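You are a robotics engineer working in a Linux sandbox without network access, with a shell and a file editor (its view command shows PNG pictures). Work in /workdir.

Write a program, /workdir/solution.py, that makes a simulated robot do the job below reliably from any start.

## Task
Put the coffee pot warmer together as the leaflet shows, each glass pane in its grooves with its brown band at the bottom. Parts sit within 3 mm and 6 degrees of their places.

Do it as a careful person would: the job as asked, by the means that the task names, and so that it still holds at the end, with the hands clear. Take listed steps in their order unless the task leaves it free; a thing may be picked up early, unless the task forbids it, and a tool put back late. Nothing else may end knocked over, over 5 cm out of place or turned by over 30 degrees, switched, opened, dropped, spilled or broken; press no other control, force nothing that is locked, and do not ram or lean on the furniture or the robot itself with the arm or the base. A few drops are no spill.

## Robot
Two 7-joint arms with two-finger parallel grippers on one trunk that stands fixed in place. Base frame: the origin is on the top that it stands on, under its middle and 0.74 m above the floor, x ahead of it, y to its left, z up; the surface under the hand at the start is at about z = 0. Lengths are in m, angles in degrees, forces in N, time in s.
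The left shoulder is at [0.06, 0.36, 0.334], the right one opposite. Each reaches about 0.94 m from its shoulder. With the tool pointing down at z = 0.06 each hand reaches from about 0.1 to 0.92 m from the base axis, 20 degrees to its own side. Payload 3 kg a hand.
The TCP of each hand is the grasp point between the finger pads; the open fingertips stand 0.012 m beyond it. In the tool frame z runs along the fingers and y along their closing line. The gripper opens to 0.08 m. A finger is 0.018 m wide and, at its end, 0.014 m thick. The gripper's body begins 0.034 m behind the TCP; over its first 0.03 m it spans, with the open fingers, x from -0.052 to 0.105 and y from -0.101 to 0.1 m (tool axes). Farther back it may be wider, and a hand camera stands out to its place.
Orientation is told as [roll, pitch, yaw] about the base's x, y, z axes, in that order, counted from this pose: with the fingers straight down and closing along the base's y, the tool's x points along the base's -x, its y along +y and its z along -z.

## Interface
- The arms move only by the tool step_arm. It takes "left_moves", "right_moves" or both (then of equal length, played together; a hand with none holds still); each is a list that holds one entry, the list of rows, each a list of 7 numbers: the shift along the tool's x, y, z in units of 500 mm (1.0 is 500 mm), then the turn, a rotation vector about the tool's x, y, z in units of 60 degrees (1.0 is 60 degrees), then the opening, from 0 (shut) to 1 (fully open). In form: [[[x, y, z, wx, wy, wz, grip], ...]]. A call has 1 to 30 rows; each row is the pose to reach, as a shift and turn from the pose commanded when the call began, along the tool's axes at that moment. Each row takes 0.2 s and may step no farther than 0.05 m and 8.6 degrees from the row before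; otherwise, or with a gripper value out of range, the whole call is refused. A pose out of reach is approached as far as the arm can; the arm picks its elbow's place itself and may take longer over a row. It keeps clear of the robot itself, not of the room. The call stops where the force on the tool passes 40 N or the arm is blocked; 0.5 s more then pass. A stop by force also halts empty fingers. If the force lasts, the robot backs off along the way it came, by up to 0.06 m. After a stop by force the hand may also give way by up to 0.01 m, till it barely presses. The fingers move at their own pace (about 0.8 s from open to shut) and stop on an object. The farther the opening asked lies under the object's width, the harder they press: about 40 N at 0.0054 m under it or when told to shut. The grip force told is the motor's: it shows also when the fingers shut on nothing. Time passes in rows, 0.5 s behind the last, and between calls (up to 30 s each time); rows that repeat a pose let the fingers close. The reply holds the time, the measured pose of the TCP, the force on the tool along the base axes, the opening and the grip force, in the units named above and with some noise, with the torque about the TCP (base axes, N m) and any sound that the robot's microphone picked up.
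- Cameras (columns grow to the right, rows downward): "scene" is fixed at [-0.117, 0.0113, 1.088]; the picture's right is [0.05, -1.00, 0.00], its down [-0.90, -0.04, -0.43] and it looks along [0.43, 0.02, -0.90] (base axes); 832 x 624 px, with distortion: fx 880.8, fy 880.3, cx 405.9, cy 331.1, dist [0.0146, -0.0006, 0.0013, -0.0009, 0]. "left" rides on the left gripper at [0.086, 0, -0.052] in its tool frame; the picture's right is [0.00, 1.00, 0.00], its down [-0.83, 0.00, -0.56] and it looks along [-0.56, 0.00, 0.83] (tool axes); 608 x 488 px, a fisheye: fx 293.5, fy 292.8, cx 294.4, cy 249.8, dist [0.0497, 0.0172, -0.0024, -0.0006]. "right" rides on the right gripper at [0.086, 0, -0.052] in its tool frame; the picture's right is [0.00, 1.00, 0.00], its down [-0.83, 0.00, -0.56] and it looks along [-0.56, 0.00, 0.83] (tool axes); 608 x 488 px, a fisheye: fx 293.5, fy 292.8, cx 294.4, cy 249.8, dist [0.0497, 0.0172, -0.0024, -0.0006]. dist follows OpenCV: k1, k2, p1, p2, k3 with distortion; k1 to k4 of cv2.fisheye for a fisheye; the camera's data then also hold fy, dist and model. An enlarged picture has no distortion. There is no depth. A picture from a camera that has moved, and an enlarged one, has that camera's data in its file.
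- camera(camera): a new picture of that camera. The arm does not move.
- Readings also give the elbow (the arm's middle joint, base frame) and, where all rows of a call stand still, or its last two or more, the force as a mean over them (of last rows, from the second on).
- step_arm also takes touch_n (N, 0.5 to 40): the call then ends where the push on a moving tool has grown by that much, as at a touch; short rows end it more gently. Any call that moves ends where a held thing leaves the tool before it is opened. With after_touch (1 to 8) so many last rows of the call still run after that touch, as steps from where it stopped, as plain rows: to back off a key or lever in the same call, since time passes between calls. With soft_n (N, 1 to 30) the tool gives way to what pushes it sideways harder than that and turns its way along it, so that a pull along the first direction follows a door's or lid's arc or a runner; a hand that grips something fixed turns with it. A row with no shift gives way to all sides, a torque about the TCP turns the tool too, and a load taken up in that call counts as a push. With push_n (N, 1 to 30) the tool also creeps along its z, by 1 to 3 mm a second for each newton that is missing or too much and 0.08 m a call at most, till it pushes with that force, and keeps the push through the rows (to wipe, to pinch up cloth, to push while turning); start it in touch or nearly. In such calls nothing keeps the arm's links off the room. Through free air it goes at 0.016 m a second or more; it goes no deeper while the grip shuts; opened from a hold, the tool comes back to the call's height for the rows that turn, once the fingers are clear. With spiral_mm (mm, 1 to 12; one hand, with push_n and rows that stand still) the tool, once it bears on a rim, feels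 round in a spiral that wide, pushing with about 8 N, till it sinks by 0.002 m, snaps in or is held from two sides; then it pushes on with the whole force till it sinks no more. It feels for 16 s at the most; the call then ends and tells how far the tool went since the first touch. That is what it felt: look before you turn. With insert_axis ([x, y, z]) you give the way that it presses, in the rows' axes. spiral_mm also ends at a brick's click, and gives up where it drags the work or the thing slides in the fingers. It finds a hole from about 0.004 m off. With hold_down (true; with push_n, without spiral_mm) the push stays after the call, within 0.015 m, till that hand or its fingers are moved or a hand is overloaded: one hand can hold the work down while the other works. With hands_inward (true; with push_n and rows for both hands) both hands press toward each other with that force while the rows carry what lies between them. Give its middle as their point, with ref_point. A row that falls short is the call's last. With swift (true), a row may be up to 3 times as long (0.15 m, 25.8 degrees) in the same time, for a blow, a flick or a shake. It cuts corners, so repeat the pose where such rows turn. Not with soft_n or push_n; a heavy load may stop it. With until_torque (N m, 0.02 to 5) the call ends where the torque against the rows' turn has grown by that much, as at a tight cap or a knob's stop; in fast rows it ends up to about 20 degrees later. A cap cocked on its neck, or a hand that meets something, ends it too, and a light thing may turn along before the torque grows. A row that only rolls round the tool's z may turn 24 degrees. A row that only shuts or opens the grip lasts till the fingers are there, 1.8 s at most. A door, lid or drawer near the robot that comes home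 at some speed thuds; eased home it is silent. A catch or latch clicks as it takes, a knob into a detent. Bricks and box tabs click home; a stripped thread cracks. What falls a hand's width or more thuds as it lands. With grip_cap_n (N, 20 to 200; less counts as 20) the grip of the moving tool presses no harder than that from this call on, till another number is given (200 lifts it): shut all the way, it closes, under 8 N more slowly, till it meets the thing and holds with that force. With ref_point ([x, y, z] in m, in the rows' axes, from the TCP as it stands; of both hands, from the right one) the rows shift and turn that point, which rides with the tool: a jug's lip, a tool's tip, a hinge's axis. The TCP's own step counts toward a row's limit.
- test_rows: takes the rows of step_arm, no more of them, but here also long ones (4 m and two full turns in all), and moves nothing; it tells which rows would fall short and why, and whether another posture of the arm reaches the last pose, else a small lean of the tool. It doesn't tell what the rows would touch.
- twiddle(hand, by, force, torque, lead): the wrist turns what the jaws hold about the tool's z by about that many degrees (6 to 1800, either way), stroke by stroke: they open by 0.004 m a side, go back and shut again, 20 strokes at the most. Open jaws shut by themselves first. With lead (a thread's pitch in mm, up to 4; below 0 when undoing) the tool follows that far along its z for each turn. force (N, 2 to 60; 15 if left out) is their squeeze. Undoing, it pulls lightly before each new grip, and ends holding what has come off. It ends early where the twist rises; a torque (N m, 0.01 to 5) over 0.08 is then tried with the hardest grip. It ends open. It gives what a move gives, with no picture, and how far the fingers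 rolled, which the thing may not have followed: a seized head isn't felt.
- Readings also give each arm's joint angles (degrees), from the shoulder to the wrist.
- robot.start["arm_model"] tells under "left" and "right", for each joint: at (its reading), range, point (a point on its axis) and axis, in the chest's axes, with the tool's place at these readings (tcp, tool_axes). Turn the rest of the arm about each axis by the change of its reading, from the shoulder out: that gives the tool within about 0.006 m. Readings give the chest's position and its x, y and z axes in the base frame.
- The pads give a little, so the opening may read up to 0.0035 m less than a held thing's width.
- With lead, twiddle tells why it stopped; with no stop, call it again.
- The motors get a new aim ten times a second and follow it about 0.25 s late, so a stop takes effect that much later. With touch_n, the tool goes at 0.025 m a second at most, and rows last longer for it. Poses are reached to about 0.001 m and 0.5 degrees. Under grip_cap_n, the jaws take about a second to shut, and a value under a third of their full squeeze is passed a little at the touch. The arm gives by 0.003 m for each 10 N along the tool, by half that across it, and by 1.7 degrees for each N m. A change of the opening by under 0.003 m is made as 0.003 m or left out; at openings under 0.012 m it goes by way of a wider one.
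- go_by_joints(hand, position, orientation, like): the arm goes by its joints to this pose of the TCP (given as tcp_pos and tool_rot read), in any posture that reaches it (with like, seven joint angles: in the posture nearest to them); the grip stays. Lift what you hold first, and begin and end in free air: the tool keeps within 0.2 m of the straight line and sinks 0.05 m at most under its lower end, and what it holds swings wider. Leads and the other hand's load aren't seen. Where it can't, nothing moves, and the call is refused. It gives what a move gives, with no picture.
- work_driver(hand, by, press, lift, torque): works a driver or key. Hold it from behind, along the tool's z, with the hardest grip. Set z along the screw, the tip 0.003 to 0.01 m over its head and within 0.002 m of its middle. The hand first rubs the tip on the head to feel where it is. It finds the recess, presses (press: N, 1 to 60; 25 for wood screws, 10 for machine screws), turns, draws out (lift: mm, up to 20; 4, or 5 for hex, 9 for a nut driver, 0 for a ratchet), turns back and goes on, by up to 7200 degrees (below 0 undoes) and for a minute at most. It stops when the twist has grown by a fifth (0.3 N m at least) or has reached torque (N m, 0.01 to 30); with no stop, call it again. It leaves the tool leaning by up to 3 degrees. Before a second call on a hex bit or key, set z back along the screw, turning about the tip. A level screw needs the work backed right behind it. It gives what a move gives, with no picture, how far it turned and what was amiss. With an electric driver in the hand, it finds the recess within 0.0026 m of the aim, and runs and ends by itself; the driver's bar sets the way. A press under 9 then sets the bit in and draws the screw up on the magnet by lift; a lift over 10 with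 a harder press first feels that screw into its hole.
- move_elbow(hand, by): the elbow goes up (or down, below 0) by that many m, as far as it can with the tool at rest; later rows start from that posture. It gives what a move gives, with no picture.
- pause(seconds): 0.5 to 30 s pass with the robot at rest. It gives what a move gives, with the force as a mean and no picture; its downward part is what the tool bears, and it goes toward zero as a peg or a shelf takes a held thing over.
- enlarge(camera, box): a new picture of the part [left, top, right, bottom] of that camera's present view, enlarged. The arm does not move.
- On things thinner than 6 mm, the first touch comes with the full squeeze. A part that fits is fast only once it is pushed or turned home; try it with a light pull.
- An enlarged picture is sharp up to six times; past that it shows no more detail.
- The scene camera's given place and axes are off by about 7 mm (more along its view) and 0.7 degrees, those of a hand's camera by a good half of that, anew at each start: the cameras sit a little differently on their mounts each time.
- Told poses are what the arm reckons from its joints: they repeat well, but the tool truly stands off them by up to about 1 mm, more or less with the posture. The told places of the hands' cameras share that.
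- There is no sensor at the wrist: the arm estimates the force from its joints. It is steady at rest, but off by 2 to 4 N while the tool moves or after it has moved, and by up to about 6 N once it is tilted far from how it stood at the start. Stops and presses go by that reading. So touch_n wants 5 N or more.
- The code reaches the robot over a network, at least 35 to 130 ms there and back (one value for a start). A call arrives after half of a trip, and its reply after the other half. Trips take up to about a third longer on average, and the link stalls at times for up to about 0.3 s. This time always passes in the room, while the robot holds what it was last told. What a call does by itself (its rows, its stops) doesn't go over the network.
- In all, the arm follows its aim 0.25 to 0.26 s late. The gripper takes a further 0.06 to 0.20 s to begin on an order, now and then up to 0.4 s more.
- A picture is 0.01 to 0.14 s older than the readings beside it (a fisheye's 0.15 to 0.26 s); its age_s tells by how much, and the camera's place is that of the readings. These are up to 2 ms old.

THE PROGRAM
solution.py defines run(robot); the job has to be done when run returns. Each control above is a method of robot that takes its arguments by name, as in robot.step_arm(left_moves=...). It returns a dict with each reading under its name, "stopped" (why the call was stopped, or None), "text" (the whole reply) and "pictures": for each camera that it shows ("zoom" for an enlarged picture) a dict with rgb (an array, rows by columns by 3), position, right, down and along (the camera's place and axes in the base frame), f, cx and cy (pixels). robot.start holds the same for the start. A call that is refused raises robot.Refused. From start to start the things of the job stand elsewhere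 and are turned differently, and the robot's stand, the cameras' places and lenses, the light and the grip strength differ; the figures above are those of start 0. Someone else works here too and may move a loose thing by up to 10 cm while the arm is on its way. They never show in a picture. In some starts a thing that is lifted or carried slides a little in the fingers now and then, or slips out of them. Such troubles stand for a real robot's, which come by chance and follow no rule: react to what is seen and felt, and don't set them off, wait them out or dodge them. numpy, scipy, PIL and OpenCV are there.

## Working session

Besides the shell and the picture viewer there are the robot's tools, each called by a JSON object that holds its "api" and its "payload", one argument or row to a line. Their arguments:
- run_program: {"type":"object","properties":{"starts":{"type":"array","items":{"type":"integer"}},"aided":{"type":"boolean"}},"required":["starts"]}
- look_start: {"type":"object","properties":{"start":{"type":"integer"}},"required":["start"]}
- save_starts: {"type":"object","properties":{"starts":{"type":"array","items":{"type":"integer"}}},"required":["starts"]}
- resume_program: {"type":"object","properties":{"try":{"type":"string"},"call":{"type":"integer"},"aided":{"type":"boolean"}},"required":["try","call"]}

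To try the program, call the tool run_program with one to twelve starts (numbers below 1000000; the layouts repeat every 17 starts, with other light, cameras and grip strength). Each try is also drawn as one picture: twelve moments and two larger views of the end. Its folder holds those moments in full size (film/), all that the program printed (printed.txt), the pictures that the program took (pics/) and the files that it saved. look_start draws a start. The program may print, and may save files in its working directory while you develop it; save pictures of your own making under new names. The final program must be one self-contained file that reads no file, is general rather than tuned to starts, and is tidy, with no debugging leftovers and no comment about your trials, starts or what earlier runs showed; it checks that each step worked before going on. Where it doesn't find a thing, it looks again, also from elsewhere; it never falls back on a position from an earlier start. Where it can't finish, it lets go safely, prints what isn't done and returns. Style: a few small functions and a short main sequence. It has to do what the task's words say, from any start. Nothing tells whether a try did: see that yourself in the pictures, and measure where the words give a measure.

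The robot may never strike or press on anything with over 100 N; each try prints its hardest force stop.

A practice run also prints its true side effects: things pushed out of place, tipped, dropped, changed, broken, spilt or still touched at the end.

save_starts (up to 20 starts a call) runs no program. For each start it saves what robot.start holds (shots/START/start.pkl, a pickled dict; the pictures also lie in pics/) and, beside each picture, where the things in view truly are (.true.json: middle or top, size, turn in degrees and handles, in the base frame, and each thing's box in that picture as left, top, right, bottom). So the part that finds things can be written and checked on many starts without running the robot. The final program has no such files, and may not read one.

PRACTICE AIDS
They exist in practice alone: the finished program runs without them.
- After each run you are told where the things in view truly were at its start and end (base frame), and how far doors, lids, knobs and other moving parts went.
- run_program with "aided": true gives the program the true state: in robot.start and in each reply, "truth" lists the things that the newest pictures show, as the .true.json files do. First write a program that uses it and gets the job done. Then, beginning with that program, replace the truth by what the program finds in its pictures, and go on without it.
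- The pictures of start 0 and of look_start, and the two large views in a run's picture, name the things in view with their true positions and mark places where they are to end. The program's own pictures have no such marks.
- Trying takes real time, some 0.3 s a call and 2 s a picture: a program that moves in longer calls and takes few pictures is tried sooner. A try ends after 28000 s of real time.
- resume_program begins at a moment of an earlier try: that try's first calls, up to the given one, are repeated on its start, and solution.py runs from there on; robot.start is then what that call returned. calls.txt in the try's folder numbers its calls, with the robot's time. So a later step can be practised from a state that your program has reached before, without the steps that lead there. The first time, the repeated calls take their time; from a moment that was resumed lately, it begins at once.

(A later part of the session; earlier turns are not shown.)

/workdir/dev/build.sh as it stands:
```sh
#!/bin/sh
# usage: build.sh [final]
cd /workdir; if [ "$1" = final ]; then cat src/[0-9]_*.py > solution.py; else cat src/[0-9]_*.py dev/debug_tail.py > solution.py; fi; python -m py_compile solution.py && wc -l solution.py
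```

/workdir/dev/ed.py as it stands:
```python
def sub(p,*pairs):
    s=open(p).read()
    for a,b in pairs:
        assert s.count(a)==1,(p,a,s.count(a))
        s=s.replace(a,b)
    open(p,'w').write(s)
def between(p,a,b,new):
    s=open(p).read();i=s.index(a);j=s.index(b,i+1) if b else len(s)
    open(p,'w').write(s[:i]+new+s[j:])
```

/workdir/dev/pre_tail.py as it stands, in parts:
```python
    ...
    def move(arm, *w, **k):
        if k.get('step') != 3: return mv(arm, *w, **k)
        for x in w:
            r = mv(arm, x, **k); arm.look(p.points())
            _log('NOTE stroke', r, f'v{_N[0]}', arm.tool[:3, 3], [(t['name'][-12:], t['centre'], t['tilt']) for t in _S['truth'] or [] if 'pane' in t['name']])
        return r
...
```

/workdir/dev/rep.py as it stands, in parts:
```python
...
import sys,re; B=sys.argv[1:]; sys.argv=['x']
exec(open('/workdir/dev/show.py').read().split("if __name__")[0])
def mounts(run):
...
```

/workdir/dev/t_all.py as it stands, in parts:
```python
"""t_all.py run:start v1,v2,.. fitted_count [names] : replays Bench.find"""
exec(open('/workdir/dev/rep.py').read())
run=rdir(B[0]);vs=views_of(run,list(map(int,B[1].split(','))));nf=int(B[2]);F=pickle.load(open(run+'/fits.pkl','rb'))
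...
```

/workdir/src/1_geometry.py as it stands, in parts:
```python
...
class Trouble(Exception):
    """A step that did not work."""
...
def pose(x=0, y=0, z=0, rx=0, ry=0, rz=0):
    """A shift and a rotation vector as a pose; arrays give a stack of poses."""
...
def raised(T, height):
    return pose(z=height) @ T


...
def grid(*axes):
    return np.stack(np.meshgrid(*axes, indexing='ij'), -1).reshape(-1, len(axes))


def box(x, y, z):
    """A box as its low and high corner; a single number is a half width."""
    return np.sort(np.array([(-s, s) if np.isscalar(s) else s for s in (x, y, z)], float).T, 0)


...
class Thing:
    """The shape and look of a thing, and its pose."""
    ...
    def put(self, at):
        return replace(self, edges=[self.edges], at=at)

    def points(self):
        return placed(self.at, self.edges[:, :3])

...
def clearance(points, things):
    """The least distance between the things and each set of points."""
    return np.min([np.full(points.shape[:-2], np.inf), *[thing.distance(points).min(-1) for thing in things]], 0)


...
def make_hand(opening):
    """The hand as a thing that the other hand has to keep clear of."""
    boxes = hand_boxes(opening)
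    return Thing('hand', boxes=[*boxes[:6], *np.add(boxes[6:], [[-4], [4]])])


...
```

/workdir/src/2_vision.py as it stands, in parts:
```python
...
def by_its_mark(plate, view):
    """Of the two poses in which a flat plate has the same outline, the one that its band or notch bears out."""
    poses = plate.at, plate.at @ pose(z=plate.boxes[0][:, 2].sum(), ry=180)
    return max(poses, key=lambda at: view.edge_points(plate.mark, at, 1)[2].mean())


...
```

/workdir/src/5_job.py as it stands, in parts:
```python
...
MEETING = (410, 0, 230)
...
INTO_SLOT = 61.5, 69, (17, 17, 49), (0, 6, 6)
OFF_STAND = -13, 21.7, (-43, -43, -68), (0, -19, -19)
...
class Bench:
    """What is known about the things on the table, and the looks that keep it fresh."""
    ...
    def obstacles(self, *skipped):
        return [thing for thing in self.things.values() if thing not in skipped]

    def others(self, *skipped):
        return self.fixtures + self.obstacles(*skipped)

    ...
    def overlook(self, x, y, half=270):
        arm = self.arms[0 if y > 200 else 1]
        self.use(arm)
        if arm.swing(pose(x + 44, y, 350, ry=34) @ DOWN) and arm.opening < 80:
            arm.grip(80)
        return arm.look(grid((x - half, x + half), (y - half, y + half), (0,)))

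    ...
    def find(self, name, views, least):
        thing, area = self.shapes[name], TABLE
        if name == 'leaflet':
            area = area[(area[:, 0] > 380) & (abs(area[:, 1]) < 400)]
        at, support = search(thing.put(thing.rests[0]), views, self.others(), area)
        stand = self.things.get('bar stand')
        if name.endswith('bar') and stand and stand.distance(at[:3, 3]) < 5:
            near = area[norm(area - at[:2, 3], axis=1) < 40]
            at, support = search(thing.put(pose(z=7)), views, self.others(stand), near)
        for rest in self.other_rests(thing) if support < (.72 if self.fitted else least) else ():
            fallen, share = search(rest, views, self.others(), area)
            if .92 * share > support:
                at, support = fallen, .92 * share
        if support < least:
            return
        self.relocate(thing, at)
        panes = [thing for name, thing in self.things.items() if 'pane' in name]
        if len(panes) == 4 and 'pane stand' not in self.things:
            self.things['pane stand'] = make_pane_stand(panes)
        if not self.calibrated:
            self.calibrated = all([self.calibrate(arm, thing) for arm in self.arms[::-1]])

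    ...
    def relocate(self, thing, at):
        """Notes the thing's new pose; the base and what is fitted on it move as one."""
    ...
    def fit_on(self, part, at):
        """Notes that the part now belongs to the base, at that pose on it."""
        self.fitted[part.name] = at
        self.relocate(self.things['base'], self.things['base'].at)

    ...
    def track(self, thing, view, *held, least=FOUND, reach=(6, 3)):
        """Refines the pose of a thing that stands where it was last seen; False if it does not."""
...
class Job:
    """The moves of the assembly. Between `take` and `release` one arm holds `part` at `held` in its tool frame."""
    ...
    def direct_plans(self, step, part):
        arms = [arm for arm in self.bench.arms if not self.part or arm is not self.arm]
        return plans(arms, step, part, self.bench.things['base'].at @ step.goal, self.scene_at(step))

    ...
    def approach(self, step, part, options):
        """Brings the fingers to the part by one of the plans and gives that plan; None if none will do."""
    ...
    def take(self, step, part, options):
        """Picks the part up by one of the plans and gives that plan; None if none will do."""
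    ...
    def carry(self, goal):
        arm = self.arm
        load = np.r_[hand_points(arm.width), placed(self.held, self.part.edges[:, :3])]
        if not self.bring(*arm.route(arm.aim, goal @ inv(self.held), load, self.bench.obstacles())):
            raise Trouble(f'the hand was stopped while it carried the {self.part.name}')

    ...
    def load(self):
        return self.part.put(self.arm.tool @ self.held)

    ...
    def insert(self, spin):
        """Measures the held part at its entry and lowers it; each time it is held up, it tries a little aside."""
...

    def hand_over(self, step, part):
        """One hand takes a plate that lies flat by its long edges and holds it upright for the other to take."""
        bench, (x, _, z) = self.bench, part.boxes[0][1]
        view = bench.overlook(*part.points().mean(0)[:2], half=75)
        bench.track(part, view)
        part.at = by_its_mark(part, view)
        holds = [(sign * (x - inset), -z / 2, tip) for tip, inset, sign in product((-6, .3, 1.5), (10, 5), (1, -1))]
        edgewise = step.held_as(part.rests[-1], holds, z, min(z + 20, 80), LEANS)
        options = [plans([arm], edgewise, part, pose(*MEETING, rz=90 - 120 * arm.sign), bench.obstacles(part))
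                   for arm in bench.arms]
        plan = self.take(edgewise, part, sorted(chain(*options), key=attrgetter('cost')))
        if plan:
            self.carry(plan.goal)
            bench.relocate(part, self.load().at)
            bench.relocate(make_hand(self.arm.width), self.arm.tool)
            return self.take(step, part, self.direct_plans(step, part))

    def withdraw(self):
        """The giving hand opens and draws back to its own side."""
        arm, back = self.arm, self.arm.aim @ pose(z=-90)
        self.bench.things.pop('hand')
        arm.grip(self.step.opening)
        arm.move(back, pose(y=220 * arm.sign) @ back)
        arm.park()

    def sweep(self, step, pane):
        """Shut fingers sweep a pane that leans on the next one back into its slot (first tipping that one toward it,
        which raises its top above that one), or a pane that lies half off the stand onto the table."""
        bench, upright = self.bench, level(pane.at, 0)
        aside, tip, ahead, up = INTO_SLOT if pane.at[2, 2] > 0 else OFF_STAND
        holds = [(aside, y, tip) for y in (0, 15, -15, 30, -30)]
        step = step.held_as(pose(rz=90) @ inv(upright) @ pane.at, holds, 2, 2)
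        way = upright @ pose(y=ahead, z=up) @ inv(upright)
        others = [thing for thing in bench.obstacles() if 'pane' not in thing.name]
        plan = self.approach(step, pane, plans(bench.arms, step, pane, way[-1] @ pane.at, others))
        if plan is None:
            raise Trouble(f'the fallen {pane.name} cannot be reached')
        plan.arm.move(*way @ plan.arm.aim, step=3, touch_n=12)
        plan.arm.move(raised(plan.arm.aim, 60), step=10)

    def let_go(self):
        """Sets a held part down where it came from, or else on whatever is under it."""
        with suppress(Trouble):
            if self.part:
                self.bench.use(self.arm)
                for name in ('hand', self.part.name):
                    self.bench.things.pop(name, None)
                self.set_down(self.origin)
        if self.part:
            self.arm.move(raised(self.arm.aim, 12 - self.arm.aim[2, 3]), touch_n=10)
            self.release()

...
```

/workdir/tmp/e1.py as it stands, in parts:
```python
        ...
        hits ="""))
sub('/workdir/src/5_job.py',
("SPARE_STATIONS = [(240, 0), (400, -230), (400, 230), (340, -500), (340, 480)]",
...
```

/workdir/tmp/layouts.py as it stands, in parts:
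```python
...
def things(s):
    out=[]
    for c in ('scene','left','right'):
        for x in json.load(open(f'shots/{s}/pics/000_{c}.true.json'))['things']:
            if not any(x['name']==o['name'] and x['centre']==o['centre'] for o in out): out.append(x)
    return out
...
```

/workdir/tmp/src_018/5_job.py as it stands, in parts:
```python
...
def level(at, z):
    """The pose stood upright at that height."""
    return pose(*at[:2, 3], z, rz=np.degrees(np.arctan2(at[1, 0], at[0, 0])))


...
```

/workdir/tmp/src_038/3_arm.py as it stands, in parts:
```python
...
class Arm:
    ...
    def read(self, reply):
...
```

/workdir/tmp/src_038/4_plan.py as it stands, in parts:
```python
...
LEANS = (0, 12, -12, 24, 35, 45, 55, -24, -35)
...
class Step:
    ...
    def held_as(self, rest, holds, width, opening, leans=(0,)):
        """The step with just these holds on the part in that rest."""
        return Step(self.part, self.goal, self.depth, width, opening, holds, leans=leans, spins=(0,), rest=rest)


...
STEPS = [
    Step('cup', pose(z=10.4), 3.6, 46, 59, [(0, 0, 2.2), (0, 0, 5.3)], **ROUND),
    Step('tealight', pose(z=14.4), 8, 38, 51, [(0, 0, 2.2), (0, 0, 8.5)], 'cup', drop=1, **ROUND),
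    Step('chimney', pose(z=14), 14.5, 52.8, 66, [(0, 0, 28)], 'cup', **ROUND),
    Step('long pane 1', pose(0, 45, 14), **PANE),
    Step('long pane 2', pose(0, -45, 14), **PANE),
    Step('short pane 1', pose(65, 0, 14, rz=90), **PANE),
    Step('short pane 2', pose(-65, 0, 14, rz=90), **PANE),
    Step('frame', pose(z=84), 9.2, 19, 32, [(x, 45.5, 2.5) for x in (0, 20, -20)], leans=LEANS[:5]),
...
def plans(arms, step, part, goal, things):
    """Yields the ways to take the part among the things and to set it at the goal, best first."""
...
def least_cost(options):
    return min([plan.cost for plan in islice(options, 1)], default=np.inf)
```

View /workdir/runs/039_start130/film.png

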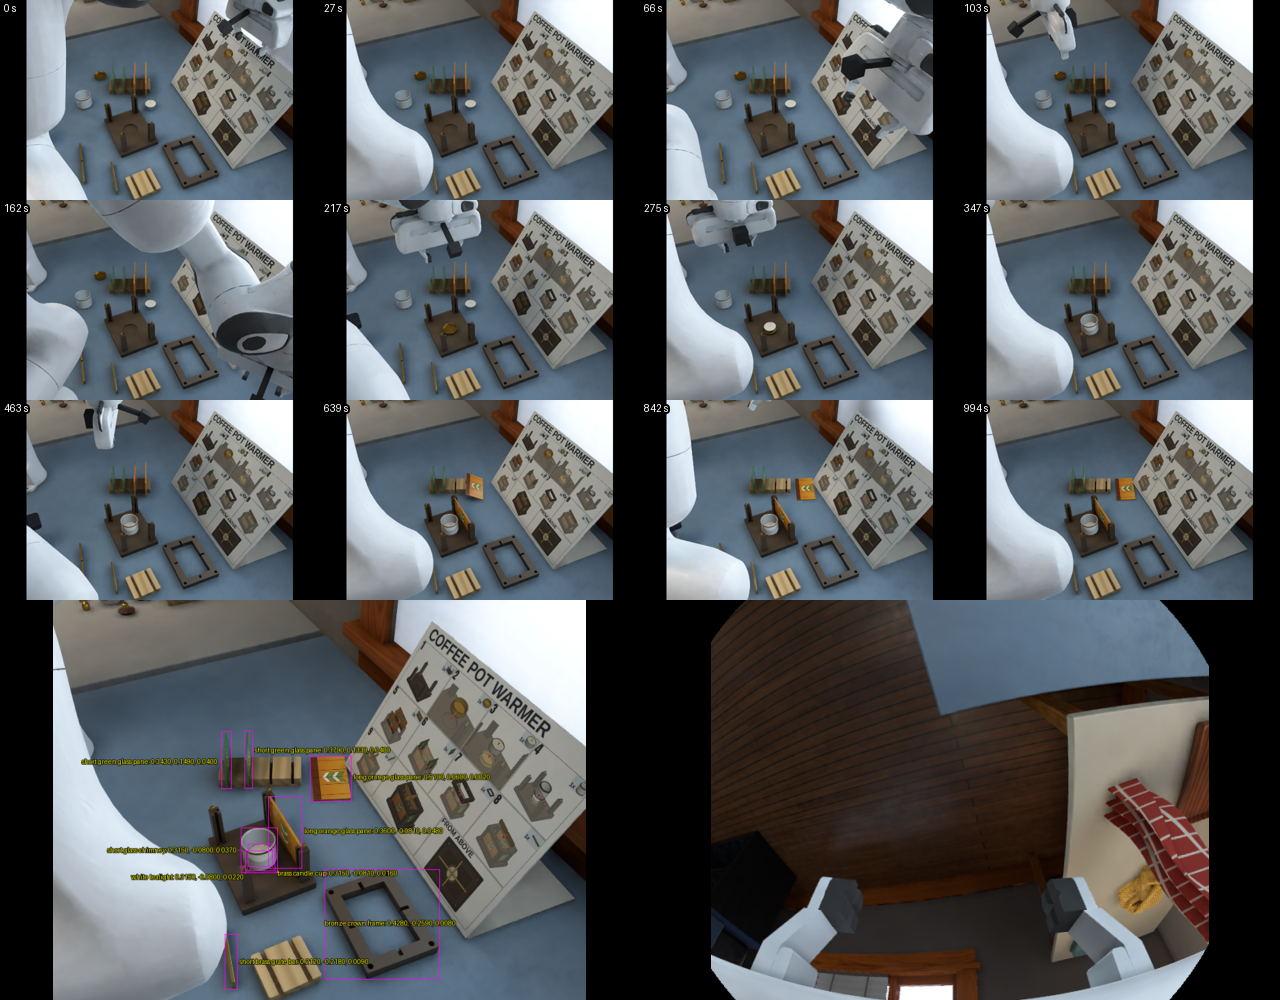

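```bash
cd /workdir; export OMP_NUM_THREADS=1; rm -rf tmp/src_039; cp -r src tmp/src_039; cat dev/pre_tail.py; cat > tmp/e2.py <<'E'
import sys; sys.path.insert(0,'/workdir/dev')
from ed import *
between('/workdir/src/5_job.py','    def sweep(self','    def let_go(self','''    def stroke(self, step, plate, way, things):
        """Brings the shut fingers to one of the step's holds on a fallen plate and shifts them along the way."""
        plan = self.approach(step, plate, plans(self.bench.arms, step, plate, way[-1] @ plate.at, things))
        if plan is None:
            raise Trouble(f'the fallen {plate.name} cannot be reached')
        plan.arm.move(*way @ plan.arm.aim, step=3, touch_n=12)
        plan.arm.move(raised(plan.arm.aim, 60), step=10)

    def sweep(self, step, pane):
        """Sweeps a pane that leans on the next one back into its slot (first tipping that one toward it,
        which raises its top above that one), or a pane that lies half off the stand onto the table."""
        upright = level(pane.at, 0)
        aside, tip, ahead, up = INTO_SLOT if pane.at[2, 2] > 0 else OFF_STAND
        holds = [(aside, y, tip) for y in (0, 15, -15, 30, -30)]
        self.stroke(step.held_as(pose(rz=90) @ inv(upright) @ pane.at, holds, 2, 2), pane,
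                    upright @ pose(y=ahead, z=up) @ inv(upright),
                    [thing for thing in self.bench.obstacles() if 'pane' not in thing.name])

    def drag(self, step, plate):
        """Presses lightly on a plate that lies hemmed in and slides it to where it has room."""
        points, (_, half, z) = plate.points()[::5], plate.boxes[0][1]
        shifts = grid(np.arange(-105, 106, 15), np.arange(-105, 106, 15), (0,))
        paths = points + shifts[:, None, None] * np.linspace(.1, 1, 10)[:, None, None]
        room = clearance(paths, self.bench.others(plate))
        worth = np.minimum(room[:, -1], 75) - norm(points.mean(0) + shifts - MEETING, axis=1) / 8
        free = room.min(1) > 1
        if free.any():
            way = pose(*np.outer(shifts[free][worth[free].argmax(), :2], (0, 1)), -1.8)
            holds = [(x, -z / 2, 2 * half + .3) for x in (0, 20, -20)]
            self.stroke(step.held_as(plate.rests[-1], holds, 2, 2, LEANS), plate, way, self.bench.obstacles(plate))

''')
sub('/workdir/src/5_job.py',
("""            return self.take(step, part, self.direct_plans(step, part))

    def withdraw""","""            return self.take(step, part, self.direct_plans(step, part))
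        self.drag(step, part)

    def withdraw"""))
E
python tmp/e2.py; cat > dev/t_drag.py <<'E'
exec(open('/workdir/dev/rep.py').read())
import glob
st=pickle.load(open(sorted(glob.glob('/workdir/shots/*/start.pkl'))[0],'rb'))
class R: start=st
j=Job(R);b=j.bench;S=b.shapes
b.relocate(S['base'],pose(314.6,-80,0,rz=-90))
for s in STEPS[:4]: b.fit_on(S[s.part],s.goal)
for n,at in {'leaflet':pose(632,-134,rz=-93),'frame':pose(428,-259,rz=-94),'short pane 1':pose(379,133,6,rz=65),'short pane 2':pose(343,148,6,rz=65),'long pane 2':pose(478.6,72.6,0,rz=68)@pose(z=2,rx=90)}.items(): b.relocate(S[n],at)
b.things['pane stand']=Thing('pane stand', boxes=[box(32, 76, (0, 20))], at=pose(397,124,rz=66))
p=S['long pane 2'];print(p.points().mean(0))
def ho(part):
    (x,_,z)=part.boxes[0][1];step=STEPS[4]
    holds = [(sign * (x - inset), -z / 2, tip) for tip, inset, sign in product((-6, .3, 1.5), (10, 5), (1, -1))]
    e = step.held_as(part.rests[-1], holds, z, min(z + 20, 80), LEANS)
    return [least_cost(plans([arm], e, part, pose(*MEETING, rz=90 - 120 * arm.sign), b.obstacles(p))) for arm in b.arms]
print('before',ho(p))
def stroke(step,plate,way,things):
    print(way[:,:3,3]);pl=next(plans(b.arms, step, plate, way[-1] @ plate.at, things));print(pl.cost,pl.arm.side,(plate.at@pl.grasp)[:3].round(1))
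    print('after',ho(p.put(raised(way[-1]@p.at,1.8))))
j.stroke=stroke;t=time.time();j.drag(STEPS[4],p);print(time.time()-t)
E
python dev/t_drag.py; sed -n '345,366p' runs/039_start130/calls.txt | tr '\n' ';'
```

```text
# ---- dev only: the first PRE steps count as fitted; stop after step UPTO
_find = Bench.find
def _find2(self, name, *a):
    _find(self, name, *a)
    if name == 'base' and 'base' in self.things and not self.fitted:
        if self.things['base'].at[1, 0] < 0: self.things['base'].at = self.things['base'].at @ pose(rz=180)
        for step in STEPS[:PRE]: self.fit_on(self.shapes[step.part], step.goal)
        self.things['pane stand'] = Thing('pane stand', boxes=[box(32, 76, (0, 20))], at=pose(*STAND[:2], rz=STAND[2]))
Bench.find = _find2
_su = Job.sweep
def _su2(s, st, p):
    mv = Arm.move
    def move(arm, *w, **k):
        if k.get('step') != 3: return mv(arm, *w, **k)
        for x in w:
            r = mv(arm, x, **k); arm.look(p.points())
            _log('NOTE stroke', r, f'v{_N[0]}', arm.tool[:3, 3], [(t['name'][-12:], t['centre'], t['tilt']) for t in _S['truth'] or [] if 'pane' in t['name']])
        return r
    Arm.move = move
    try: _su(s, st, p)
    finally: Arm.move = mv
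Job.sweep = _su2
del STEPS[UPTO:]
ATTEMPTS = 3
[510.12  59.86   2.  ]
before [inf, inf]
0.4403085708618164
345 747.4 s go_by_joints;346 748.8 s step_arm;347 750.5 s step_arm;348 751.5 s step_arm;349 752.5 s pause;350 752.6 s enlarge;351 756.0 s step_arm;352 757.4 s go_by_joints;353 758.1 s step_arm;354 759.2 s pause;355 759.3 s enlarge;356 762.5 s step_arm;357 764.2 s go_by_joints;358 765.0 s step_arm;359 766.0 s pause;360 766.1 s enlarge;361 799.1 s step_arm;362 800.9 s go_by_joints;363 802.8 s step_arm;364 803.9 s pause;365 803.9 s enlarge;366 809.6 s step_arm;
```

```bash
cd /workdir; export OMP_NUM_THREADS=1; sed -i 's/np.linspace(.1, 1, 10)\[:, None, None\]/np.linspace(.25, 1, 10)[:, None, None]/' src/5_job.py; python dev/t_drag.py; grep -E "search (leaflet|long pane 2 0.8)|settle long pane 2" runs/039_start130/log.txt | tail -6; python dev/show.py 39:130 57 57r
```

```text
[510.12  59.86   2.  ]
before [inf, inf]
[[   0.     0.    -1.8]
 [ -75.  -105.    -1.8]]
[855s c391]   search leaflet 0.76 at[ 636.28 -128.22    0.    -93.95] 
[855s c391]   search long pane 2 0.81 at[478.23  73.06   1.92  52.68] 
[893s c396]   v62 settle long pane 2 0.78 d[ 0.4  -0.77  0.3   0.   -0.09 -0.01] 
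[945s c422]   search leaflet 0.76 at[ 636.31 -125.22    0.    -93.94] 
[945s c422]   search long pane 2 0.84 at[478.35  73.02   1.85  52.69] 
[983s c427]   v67 settle long pane 2 0.77 d[ 0.31 -0.64  0.02  0.   -0.1  -0.01] Traceback (most recent call last):
  File "/workdir/dev/t_drag.py", line 20, in <module>
    j.stroke=stroke;t=time.time();j.drag(STEPS[4],p);print(time.time()-t)
                                  ~~~~~~^^^^^^^^^^^^
  File "/workdir/src/5_job.py", line 434, in drag
    self.stroke(step.held_as(plate.rests[-1], holds, 2, 2, LEANS), plate, way, self.bench.obstacles(plate))
    ~~~~~~~~~~~^^^^^^^^^^^^^^^^^^^^^^^^^^^^^^^^^^^^^^^^^^^^^^^^^^^^^^^^^^^^^^^^^^^^^^^^^^^^^^^^^^^^^^^^^^^^
  File "/workdir/dev/t_drag.py", line 18, in stroke
    print(way[:,:3,3]);pl=next(plans(b.arms, step, plate, way[-1] @ plate.at, things));print(pl.cost,pl.arm.side,(plate.at@pl.grasp)[:3].round(1))
                          ~~~~^^^^^^^^^^^^^^^^^^^^^^^^^^^^^^^^^^^^^^^^^^^^^^^^^^^^^^^^
StopIteration
```

View /workdir/tmp/show.png

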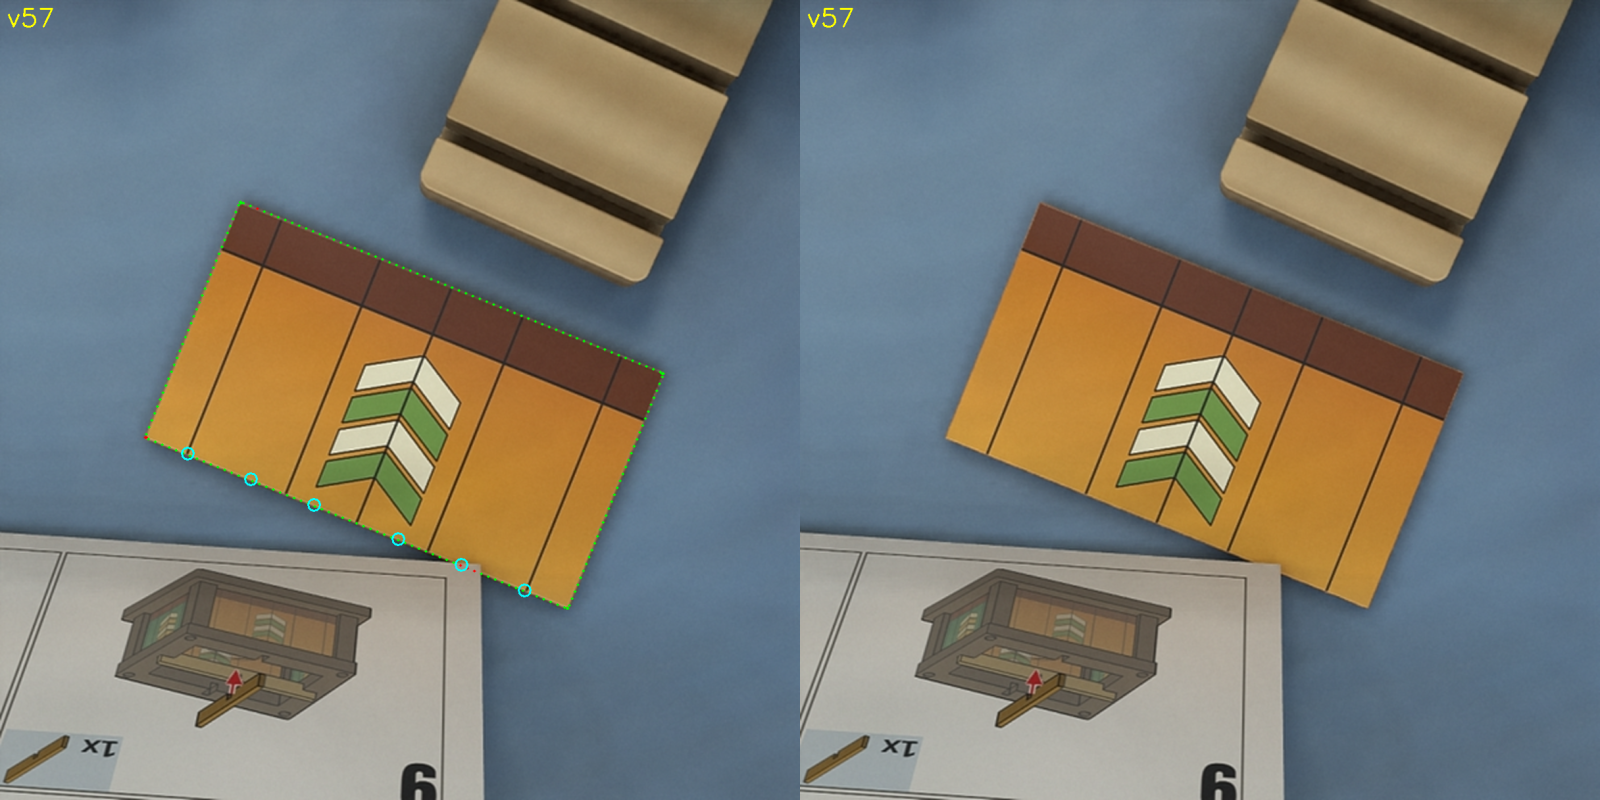

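```bash
cd /workdir; export OMP_NUM_THREADS=1; cat > tmp/e3.py <<'E'
import sys; sys.path.insert(0,'/workdir/dev')
from ed import *
between('/workdir/src/5_job.py','    def drag(self','    def let_go(self','''    def drag(self, step, plate):
        """Presses lightly on a plate that lies hemmed in and slides it to where it has room."""
        middle, (_, half, z) = plate.points().mean(0), plate.boxes[0][1]
        core = middle + .85 * (plate.points()[::5] - middle)
        shifts = grid(np.arange(-135, 136, 15), np.arange(-135, 136, 15), (0,))
        room = clearance(core + shifts[:, None, None] * np.linspace(.1, 1, 12)[:, None, None], self.bench.others(plate))
        worth = np.minimum(room[:, -1], 75) - norm((middle + shifts - MEETING)[:, :2], axis=1) / 8
        free = room.min(1) > 1
        if free.any():
            way = pose(*np.outer(shifts[free][worth[free].argmax(), :2], (0, 1)), -1.8)
            holds = [(z / 2, y, 2 * half + .3) for y in (0, 15, -15)]
            lengthwise = step.held_as(pose(rz=90) @ plate.rests[-1], holds, 2, 2, LEANS)
            self.stroke(lengthwise, plate, way, self.bench.obstacles(plate))

''')
E
python tmp/e3.py; sed -i "s/pose(632,-134,rz=-93)/pose(636.3,-128.2,rz=-93.95)/" dev/t_drag.py; python dev/t_drag.py; sed -i "s/pose(636.3,-128.2,rz=-93.95)/pose(632,-134,rz=-93)/" dev/t_drag.py; python dev/t_drag.py
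```

```text
[510.12  59.86   2.  ]
before [inf, inf]
[[   0.     0.    -1.8]
 [ -45.  -105.    -1.8]]
7.643046803754803 left [[ -0.9   0.4  -0.2 510.7]
 [  0.4   0.9   0.1  59.6]
 [  0.2   0.   -1.   17.9]]
after [inf, inf]
3.975158929824829
[510.12  59.86   2.  ]
before [inf, inf]
[[  0.    0.   -1.8]
 [-45.  -90.   -1.8]]
5.5656732891832235 left [[ -0.9   0.4   0.  515.7]
 [  0.4   0.9  -0.   73.8]
 [ -0.    0.   -1.   16.3]]
after [inf, inf]
5.244955062866211
```

```bash
cd /workdir; export OMP_NUM_THREADS=1; cat > tmp/e4.py <<'E'
import sys; sys.path.insert(0,'/workdir/dev')
from ed import *
between('/workdir/src/5_job.py','    def drag(self','    def let_go(self','''    def drag(self, step, plate):
        """Presses lightly on a plate that lies hemmed in and slides it to where it can be taken."""
        middle, (_, half, z) = plate.points().mean(0), plate.boxes[0][1]
        core = middle + .85 * (plate.points()[::5] - middle)
        shifts = grid(np.arange(-135, 136, 15), np.arange(-135, 136, 15), (0,))
        paths = core + shifts[:, None, None] * np.linspace(.1, 1, 12)[:, None, None]
        room = clearance(paths, self.bench.others(plate))
        order = np.argsort(norm(middle + shifts - MEETING, axis=1) / 20 - np.minimum(room[:, -1], 75))
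        lengthwise = step.held_as(pose(rz=90) @ plate.rests[-1], [(z / 2, 0, 2 * half + .3)], 2, 2, LEANS)
        for x, y, _ in shifts[order][room[order].min(1) > 1][:12]:
            if self.edgewise(step, plate.put(pose(x, y) @ plate.at))[1]:
                return self.stroke(lengthwise, plate, pose((0, x), (0, y), -1.8), self.bench.obstacles(plate))

''')
between('/workdir/src/5_job.py','    def hand_over(self','    def withdraw(self','''    def edgewise(self, step, plate):
        """The step of taking a flat plate by its long edges and holding it upright, and the plans for that."""
        x, _, z = plate.boxes[0][1]
        holds = [(sign * (x - inset), -z / 2, tip) for tip, inset, sign in product((-6, .3, 1.5), (10, 5), (1, -1))]
        step = step.held_as(plate.rests[-1], holds, z, min(z + 20, 80), LEANS)
        things = self.bench.obstacles(self.bench.things[plate.name])
        options = [plans([arm], step, plate, pose(*MEETING, rz=90 - 120 * arm.sign), things) for arm in self.bench.arms]
        return step, sorted(chain(*options), key=attrgetter('cost'))

    def hand_over(self, step, part):
        """One hand takes a plate that lies flat and holds it upright for the other to take."""
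        bench = self.bench
        view = bench.overlook(*part.points().mean(0)[:2], half=75)
        bench.track(part, view)
        part.at = by_its_mark(part, view)
        edgewise, options = self.edgewise(step, part)
        plan = self.take(edgewise, part, options)
        if plan is None:
            self.drag(step, part)
            raise Trouble(f'the {part.name} lay where it could not be taken')
        self.carry(plan.goal)
        bench.relocate(part, self.load().at)
        bench.relocate(make_hand(self.arm.width), self.arm.tool)
        return self.take(step, part, self.direct_plans(step, part))

''')
E
python tmp/e4.py; python dev/t_drag.py; sed -i "s/pose(632,-134,rz=-93)/pose(636.3,-128.2,rz=-93.95)/" dev/t_drag.py; python dev/t_drag.py; awk 'length>120' src/*; cat > dev/pre2_tail.py <<'E'

# ---- dev only: the first PRE steps count as fitted; stop after step UPTO
_find = Bench.find
def _find2(self, name, *a):
    _find(self, name, *a)
    if name == 'base' and 'base' in self.things and not self.fitted:
        if self.things['base'].at[1, 0] < 0: self.things['base'].at = self.things['base'].at @ pose(rz=180)
        for step in STEPS[:PRE]: self.fit_on(self.shapes[step.part], step.goal)
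        self.things['pane stand'] = Thing('pane stand', boxes=[box(32, 76, (0, 20))], at=pose(*STAND[:2], rz=STAND[2]))
Bench.find = _find2
del STEPS[UPTO:]
ATTEMPTS = 2
E
grep -E "search base" runs/039_start130/log.txt | head -3
```

```text
[510.12  59.86   2.  ]
before [inf, inf]
[[  0.    0.   -1.8]
 [ 45.  135.   -1.8]]
4.3156732891832235 left [[ -0.9   0.4   0.  510.1]
 [  0.4   0.9  -0.   59.9]
 [ -0.    0.   -1.   16.3]]
after [np.float64(5.575673289183223), np.float64(16.740227204528786)]
4.613744735717773
[510.12  59.86   2.  ]
before [inf, inf]
[[  0.    0.   -1.8]
 [ 60.  135.   -1.8]]
4.3156732891832235 left [[ -0.9   0.4   0.  510.1]
 [  0.4   0.9  -0.   59.9]
 [ -0.    0.   -1.   16.3]]
after [np.float64(5.575673289183223), np.float64(17.382413109253502)]
5.533314228057861
[50s c28]   search base 0.66 at[312.08 -79.31   2.35 -89.9 ] 
[410s c207]   search base 0.71 at[314.52 -79.8   -0.04  89.97] 
[512s c246]   search base 0.72 at[314.61 -79.86  -0.03  89.96] 
```

```bash
cd /workdir; sed -i 's/at\[1, 0\] < 0/at[1, 0] > 0/' dev/pre2_tail.py; dev/build.sh; (echo "PRE, UPTO, STAND = 4, 5, (397, 124, 66)"; cat dev/pre2_tail.py) >> solution.py; python -m py_compile solution.py
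```

```text
1427 solution.py
```

{"api": "resume_program", "payload": {
  "try": "039_start130",
  "call": 360
}}

```text
start 130: the program ran to its end; ended at 1140 s after 140 calls; force stops 0; side effects: none; picture: runs/040_start130/film.png
truly, at the start (base frame, m): brass candle cup middle [0.316, 0.235, 0.006], turned 86.0 degrees; white tealight middle [0.423, -0.001, 0.008], turned 62.0 degrees; short glass chimney middle [0.219, 0.112, 0.023], turned -11.0 degrees; short green glass pane middle [0.342, 0.149, 0.04], turned -114.0 degrees; short green glass pane middle [0.379, 0.132, 0.04], turned -114.0 degrees; long orange glass pane middle [0.415, 0.116, 0.04], turned -114.0 degrees; long orange glass pane middle [0.452, 0.099, 0.04], turned -114.0 degrees; bronze crown frame middle [0.428, -0.259, 0.008], turned -94.0 degrees; long brass grate bar middle [0.145, -0.132, 0.009], turned -100.0 degrees; short brass grate bar middle [0.212, -0.218, 0.009], turned -101.0 degrees; leaflet middle [0.632, -0.134, 0.133], turned -93.0 degrees; beech pane stand middle [0.397, 0.124, 0.01], turned -114.0 degrees; bronze warmer base middle [0.315, -0.08, 0.047], turned -90.0 degrees
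truly, at the end (base frame, m): brass candle cup middle [0.315, -0.081, 0.016], turned 15.0 degrees; white tealight middle [0.315, -0.08, 0.022], turned 10.0 degrees; short glass chimney middle [0.315, -0.08, 0.037], turned 94.0 degrees; short green glass pane middle [0.343, 0.149, 0.04], turned -114.0 degrees; short green glass pane middle [0.379, 0.133, 0.04], turned -114.0 degrees; long orange glass pane middle [0.36, -0.081, 0.048], turned -90.0 degrees; long orange glass pane middle [0.584, 0.195, 0.002], turned -112.0 degrees; bronze crown frame middle [0.428, -0.259, 0.008], turned -94.0 degrees; short brass grate bar middle [0.212, -0.218, 0.009], turned -101.0 degrees
the long pane 2 lay where it could not be taken
the long pane 2 slipped out of the fingers
Not done: long pane 2
```

```bash
cd /workdir; grep -vE "search (frame|leaflet|bar|cup|tea|long bar|short|chim)|settle base" runs/040_start130/log.txt | cut -c1-210 | tail -40
```

```text
[845s c42] mount right [ 0.07 -0.24  5.62 -0.34 -0.   -0.05]
[880s c59] mount left [ 1.71  2.11 -0.83 -0.26 -0.28  0.02]
[880s c59]   search long pane 2 0.42 at[374.42 114.58   6.09 -35.16] 
[880s c59]   search long pane 2 0.42 at[373.62 110.11   5.84 160.84] 
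[880s c59]   search long pane 2 0.37 at[397.   158.98  18.07 -26.32] 
[880s c59]   search long pane 2 0.60 at[383.44  95.58  22.32 113.82] 
[880s c59]   search long pane 2 0.56 at[396.17 159.19  26.62 -16.13] 
[880s c59]   search long pane 2 0.84 at[477.92  74.11   1.8   52.81] 
[929s c67]   v13 settle long pane 2 0.77 d[-0.09 -0.88  0.47  0.01 -0.09 -0.01] 
[929s c67] TOOK long pane 2 None
[956s c75]   v14 settle long pane 2 0.69 d[-1.31  0.66  1.78  0.22 -0.28 -0.01] 
[963s c78]   v15 settle long pane 2 0.69 d[-0.32  0.31  0.09 -0.08  0.16  0.03] 
[966s c80]     move True z16.1 off[0.57 0.   0.55] goal F[-0.8, 0.1, -1.2] w1.1
[977s c82]     move True z14.3 off[ 0.17 -1.3   1.95] goal F[-2.3, -2.3, 4.9] w1.4
[979s c83] TROUBLE the long pane 2 lay where it could not be taken
[988s c88] grip left 80 -> 79.5 F0.0 at[354.  389.7 349.9]
[1021s c108]   search base 0.69 at[314.01 -79.89   0.19 -89.91] 
[1021s c108]   search long pane 2 0.43 at[373.82 113.38   5.99 145.89] 
[1021s c108]   search long pane 2 0.35 at[373.07 109.29   6.01 -26.94] 
[1021s c108]   search long pane 2 0.35 at[409.71 148.89  17.96 -26.6 ] 
[1021s c108]   search long pane 2 0.59 at[383.34  95.47  22.35 113.88] 
[1021s c108]   search long pane 2 0.58 at[415.27 150.38  26.48 -16.17] 
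[1021s c108]   search long pane 2 0.56 at[403.01  86.16   1.5  113.96] 
[1058s c113]   search long pane 2 0.42 at[376.2   96.92   6.04 155.77] 
[1058s c113]   search long pane 2 0.46 at[378.72 123.59   5.9  154.99] 
[1058s c113]   search long pane 2 0.43 at[366.73  97.45  17.77 147.14] 
[1058s c113]   search long pane 2 0.62 at[411.31 157.46  22.35 -19.03] 
[1058s c113]   search long pane 2 0.58 at[415.03 150.52  26.53 -16.2 ] 
[1058s c113]   search long pane 2 0.73 at[613.83 184.23   1.7  -83.82] 
[1094s c116]     move False z350.6 off[0. 0. 0.] goal[-83.41 -81.24   0.6 ] F[0.3, 1.4, -2.1] w79.8 q[ 35.7  58.4   5.1  24.9  19.4 122.2  46.2]
[1095s c118]   v21 settle long pane 2 0.88 d[ 0.33 -2.16 -1.8   0.04 -0.96 -0.  ] 
[1118s c126]   v22 settle long pane 2 0.88 d[-1.57  1.69  0.85 -0.04 -0.32  0.03] 
[1125s c129]   v23 settle long pane 2 0.89 d[-0.34  0.65  0.12 -0.04 -0.09 -0.1 ] 
[1127s c131]     move True z12.1 off[ 0.7  -0.17  0.47] goal F[-1.3, 0.5, 0.1] w79.2
[1130s c133] grip left 0 -> 67.2 F26.9 at[603.1 240.4  12.6]
[1131s c134] TOOK long pane 2 ('left', np.float64(5.6), np.float64(0.0), array([ 50.9 ,  10.3 ,  33.95, -90.  ,  -0.  ,   0.  ]))
[1132s c135] STOP step_arm stopped in row 1 (left hand): the held thing left the tool; the commanded pose is now the measured one | []
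[1132s c135]     move False z34.7 off[0.1  0.13 0.08] goal[ 143.27  257.23 -229.15] F[-0.8, 0.2, -1.0] w0.0 q[-21.8  37.7  31.3 122.1 -38.5  30.2 107.2]
[1132s c135] TROUBLE the long pane 2 slipped out of the fingers
[1140s c138] real 788s cpu 302s
```

View /workdir/runs/040_start130/film.png

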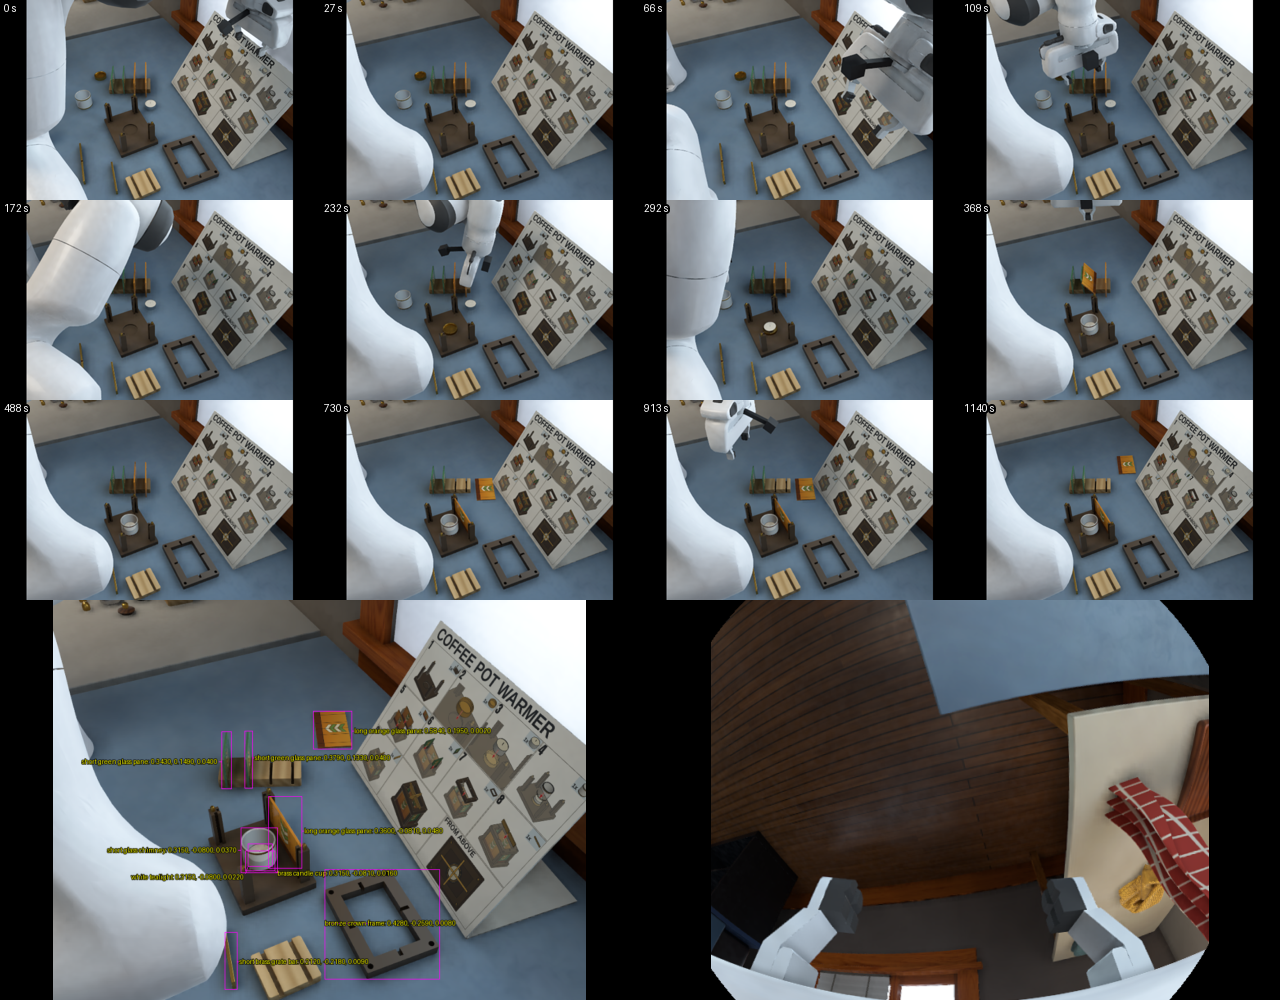

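```bash
cd /workdir; grep -A2 -B2 -E "TOOK .*pane.*array\(\[ *-?[0-9.]+ *, +-?[1-9][0-9.]* *, +3[34]" runs/0[23]*/log.txt | grep -vE "settle|search|^--" | cut -c1-200 | tail -40
```

```text
runs/023_start84/log.txt-[687s c81] test: left hand would fall short: row 10, 11, 12, 13, 14, 15, 16, 17, 18, 19, 20, 21, 22, 23, 24 (row 10: the arm would meet the other arm; short by 0.102 m and 26.
runs/023_start84/log.txt-[816s c134] grip left 0 -> 67.0 F29.3 at[ 289.7 -346.    13.5]
runs/023_start84/log.txt:[817s c135] TOOK short pane 2 ('left', np.float64(7.1), np.float64(0.0), array([ 30.9 ,  11.3 ,  33.95, -90.  ,  -0.  ,   0.  ]))
runs/023_start84/log.txt-[822s c137] test: right hand would fall short: row 14, 15, 16, 17, 18, 19, 20, 21, 22, 23, 24 (row 14: the arm would meet the other arm; short by 0.008 m and 7.0 degrees; no c
runs/023_start84/log.txt-[822s c138] test: right hand would fall short: row 24 (row 24: the arm would meet the other arm; short by 0.244 m and 0.0 degrees; no clear posture reaches the last pose from 
runs/024_start84/log.txt-[679s c77] grip right 0 -> 67.3 F29.0 at[ 483.3 -530.6   12.8]
runs/024_start84/log.txt:[680s c78] TOOK long pane 1 ('right', np.float64(12.9), np.float64(0.0), array([-50.9 ,  11.3 ,  33.95,   0.  , 127.28, 127.28]))
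runs/024_start84/log.txt-[682s c79] STOP step_arm stopped in row 4 (right hand): the held thing left the tool; the commanded pose is now the measured one | []
runs/024_start84/log.txt-[682s c79]     move False z140.5 off[ 0.38 -0.18 -0.27] goal[  27.37 -530.86 -123.84] F[0.4, -1.4, 0.2] w3.0 q[ -9.9   5.1 -10.  144.9   3.5  31.9  68.4]
runs/024_start84/log.txt-[792s c124] grip left 0 -> 67.0 F29.3 at[ 289.6 -345.4   13.5]
runs/024_start84/log.txt:[793s c125] TOOK short pane 2 ('left', np.float64(7.1), np.float64(0.0), array([ 30.9 ,  11.3 ,  33.95, -90.  ,  -0.  ,   0.  ]))
runs/025_start84/log.txt-[681s c76]     move True z12.2 off[ 0.23 -0.1   0.16] goal F[0.9, -0.2, 1.9] w79.5
runs/025_start84/log.txt-[684s c78] grip right 0 -> 67.3 F29.1 at[ 483.3 -530.7   12.6]
runs/025_start84/log.txt:[685s c79] TOOK long pane 1 ('right', np.float64(12.9), np.float64(0.0), array([-50.9 ,  10.3 ,  33.95,   0.  , 127.28, 127.28]))
runs/025_start84/log.txt-[796s c140]     move True z12.3 off[-0.28 -0.23  0.3 ] goal F[0.2, 0.6, 2.6] w79.8
runs/025_start84/log.txt-[799s c142] grip left 0 -> 67.0 F29.2 at[ 289.6 -345.9   12.8]
runs/025_start84/log.txt:[800s c143] TOOK short pane 2 ('left', np.float64(7.1), np.float64(0.0), array([ 30.9 ,  10.3 ,  33.95, -90.  ,  -0.  ,   0.  ]))
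runs/026_start79/log.txt-[512s c73]     move True z11.9 off[-0.12  0.27  0.54] goal F[0.9, -0.1, 2.0] w80.0
runs/026_start79/log.txt-[515s c75] grip left 0 -> 67.2 F28.0 at[493.3 529.4  12.5]
runs/026_start79/log.txt:[516s c76] TOOK long pane 2 ('left', np.float64(4.3), np.float64(0.0), array([ 50.9 ,  10.3 ,  33.95, -90.  ,  -0.  ,   0.  ]))
runs/026_start79/log.txt-[605s c131]     move True z11.9 off[0.04 0.02 0.56] goal F[0.9, 0.5, 2.4] w79.7
runs/026_start79/log.txt-[608s c133] grip right 0 -> 67.0 F28.3 at[ 349.2 -503.    12.4]
runs/026_start79/log.txt:[608s c134] TOOK short pane 1 ('right', np.float64(14.9), np.float64(0.0), array([-30.9 ,  10.3 ,  33.95,   0.  , 127.28, 127.28]))
runs/034_start105/log.txt-[1029s c482]     move True z15.3 off[ 0.28 -0.41  0.36] goal F[0.9, 1.7, 1.2] w79.4
runs/034_start105/log.txt-[1032s c484] grip left 0 -> 66.9 F22.3 at[384.9 197.3  15.7]
runs/034_start105/log.txt:[1033s c485] TOOK short pane 1 ('left', np.float64(14.1), np.float64(0.0), array([ 31.52,  13.11,  33.95, -89.64,   9.42,  -9.42]))
runs/034_start105/log.txt-[1054s c492] TROUBLE the short pane 1 is no longer where it was
runs/034_start108/log.txt-[802s c387]     move True z12.4 off[-0.09 -0.38  1.18] goal F[-1.9, 2.5, 3.3] w79.9
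runs/034_start108/log.txt-[804s c389] grip left 0 -> 67.0 F37.8 at[421.3 291.7  13.1]
runs/034_start108/log.txt:[805s c390] TOOK long pane 2 ('left', np.float64(5.6), np.float64(0.0), array([ 50.9 ,  10.3 ,  33.95, -90.  ,  -0.  ,   0.  ]))
runs/034_start108/log.txt-[811s c392] test: right hand would fall short: row 22, 23, 24 (row 22: the arm would meet the other arm; short by 0.003 m and 2.0 degrees; another posture of the arm reaches 
runs/034_start108/log.txt-[811s c393] test: right hand would fall short: row 21, 22, 23, 24 (row 21: the arm would meet the other arm; short by 0.008 m and 5.0 degrees; another posture of the arm reac
runs/034_start108/log.txt-[937s c444]     move True z12.5 off[ 0.6   0.33 -0.17] goal F[-0.1, 1.5, 0.7] w79.9
runs/034_start108/log.txt-[940s c446] grip left 0 -> 67.0 F38.0 at[422.7 293.3  12.5]
runs/034_start108/log.txt:[941s c447] TOOK long pane 2 ('left', np.float64(5.6), np.float64(0.0), array([ 50.9 ,  10.3 ,  33.95, -90.  ,  -0.  ,   0.  ]))
runs/034_start108/log.txt-[947s c449] test: right hand would fall short: row 22, 23, 24 (row 22: the arm would meet the other arm; short by 0.003 m and 2.0 degrees; another posture of the arm reaches 
runs/034_start108/log.txt-[947s c450] test: right hand would fall short: row 21, 22, 23, 24 (row 21: the arm would meet the other arm; short by 0.007 m and 5.0 degrees; another posture of the arm reac
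runs/037_start108/log.txt-[788s c127]     move True z12.7 off[-0.26  0.36  0.32] goal F[1.2, 1.9, 0.6] w79.9
runs/037_start108/log.txt-[791s c129] grip left 0 -> 67.0 F38.3 at[431.1 273.5  13.1]
runs/037_start108/log.txt:[792s c130] TOOK long pane 2 ('left', np.float64(6.6), np.float64(0.0), array([ 55.9 ,  10.3 ,  33.95, -90.  ,  -0.  ,   0.  ]))
```

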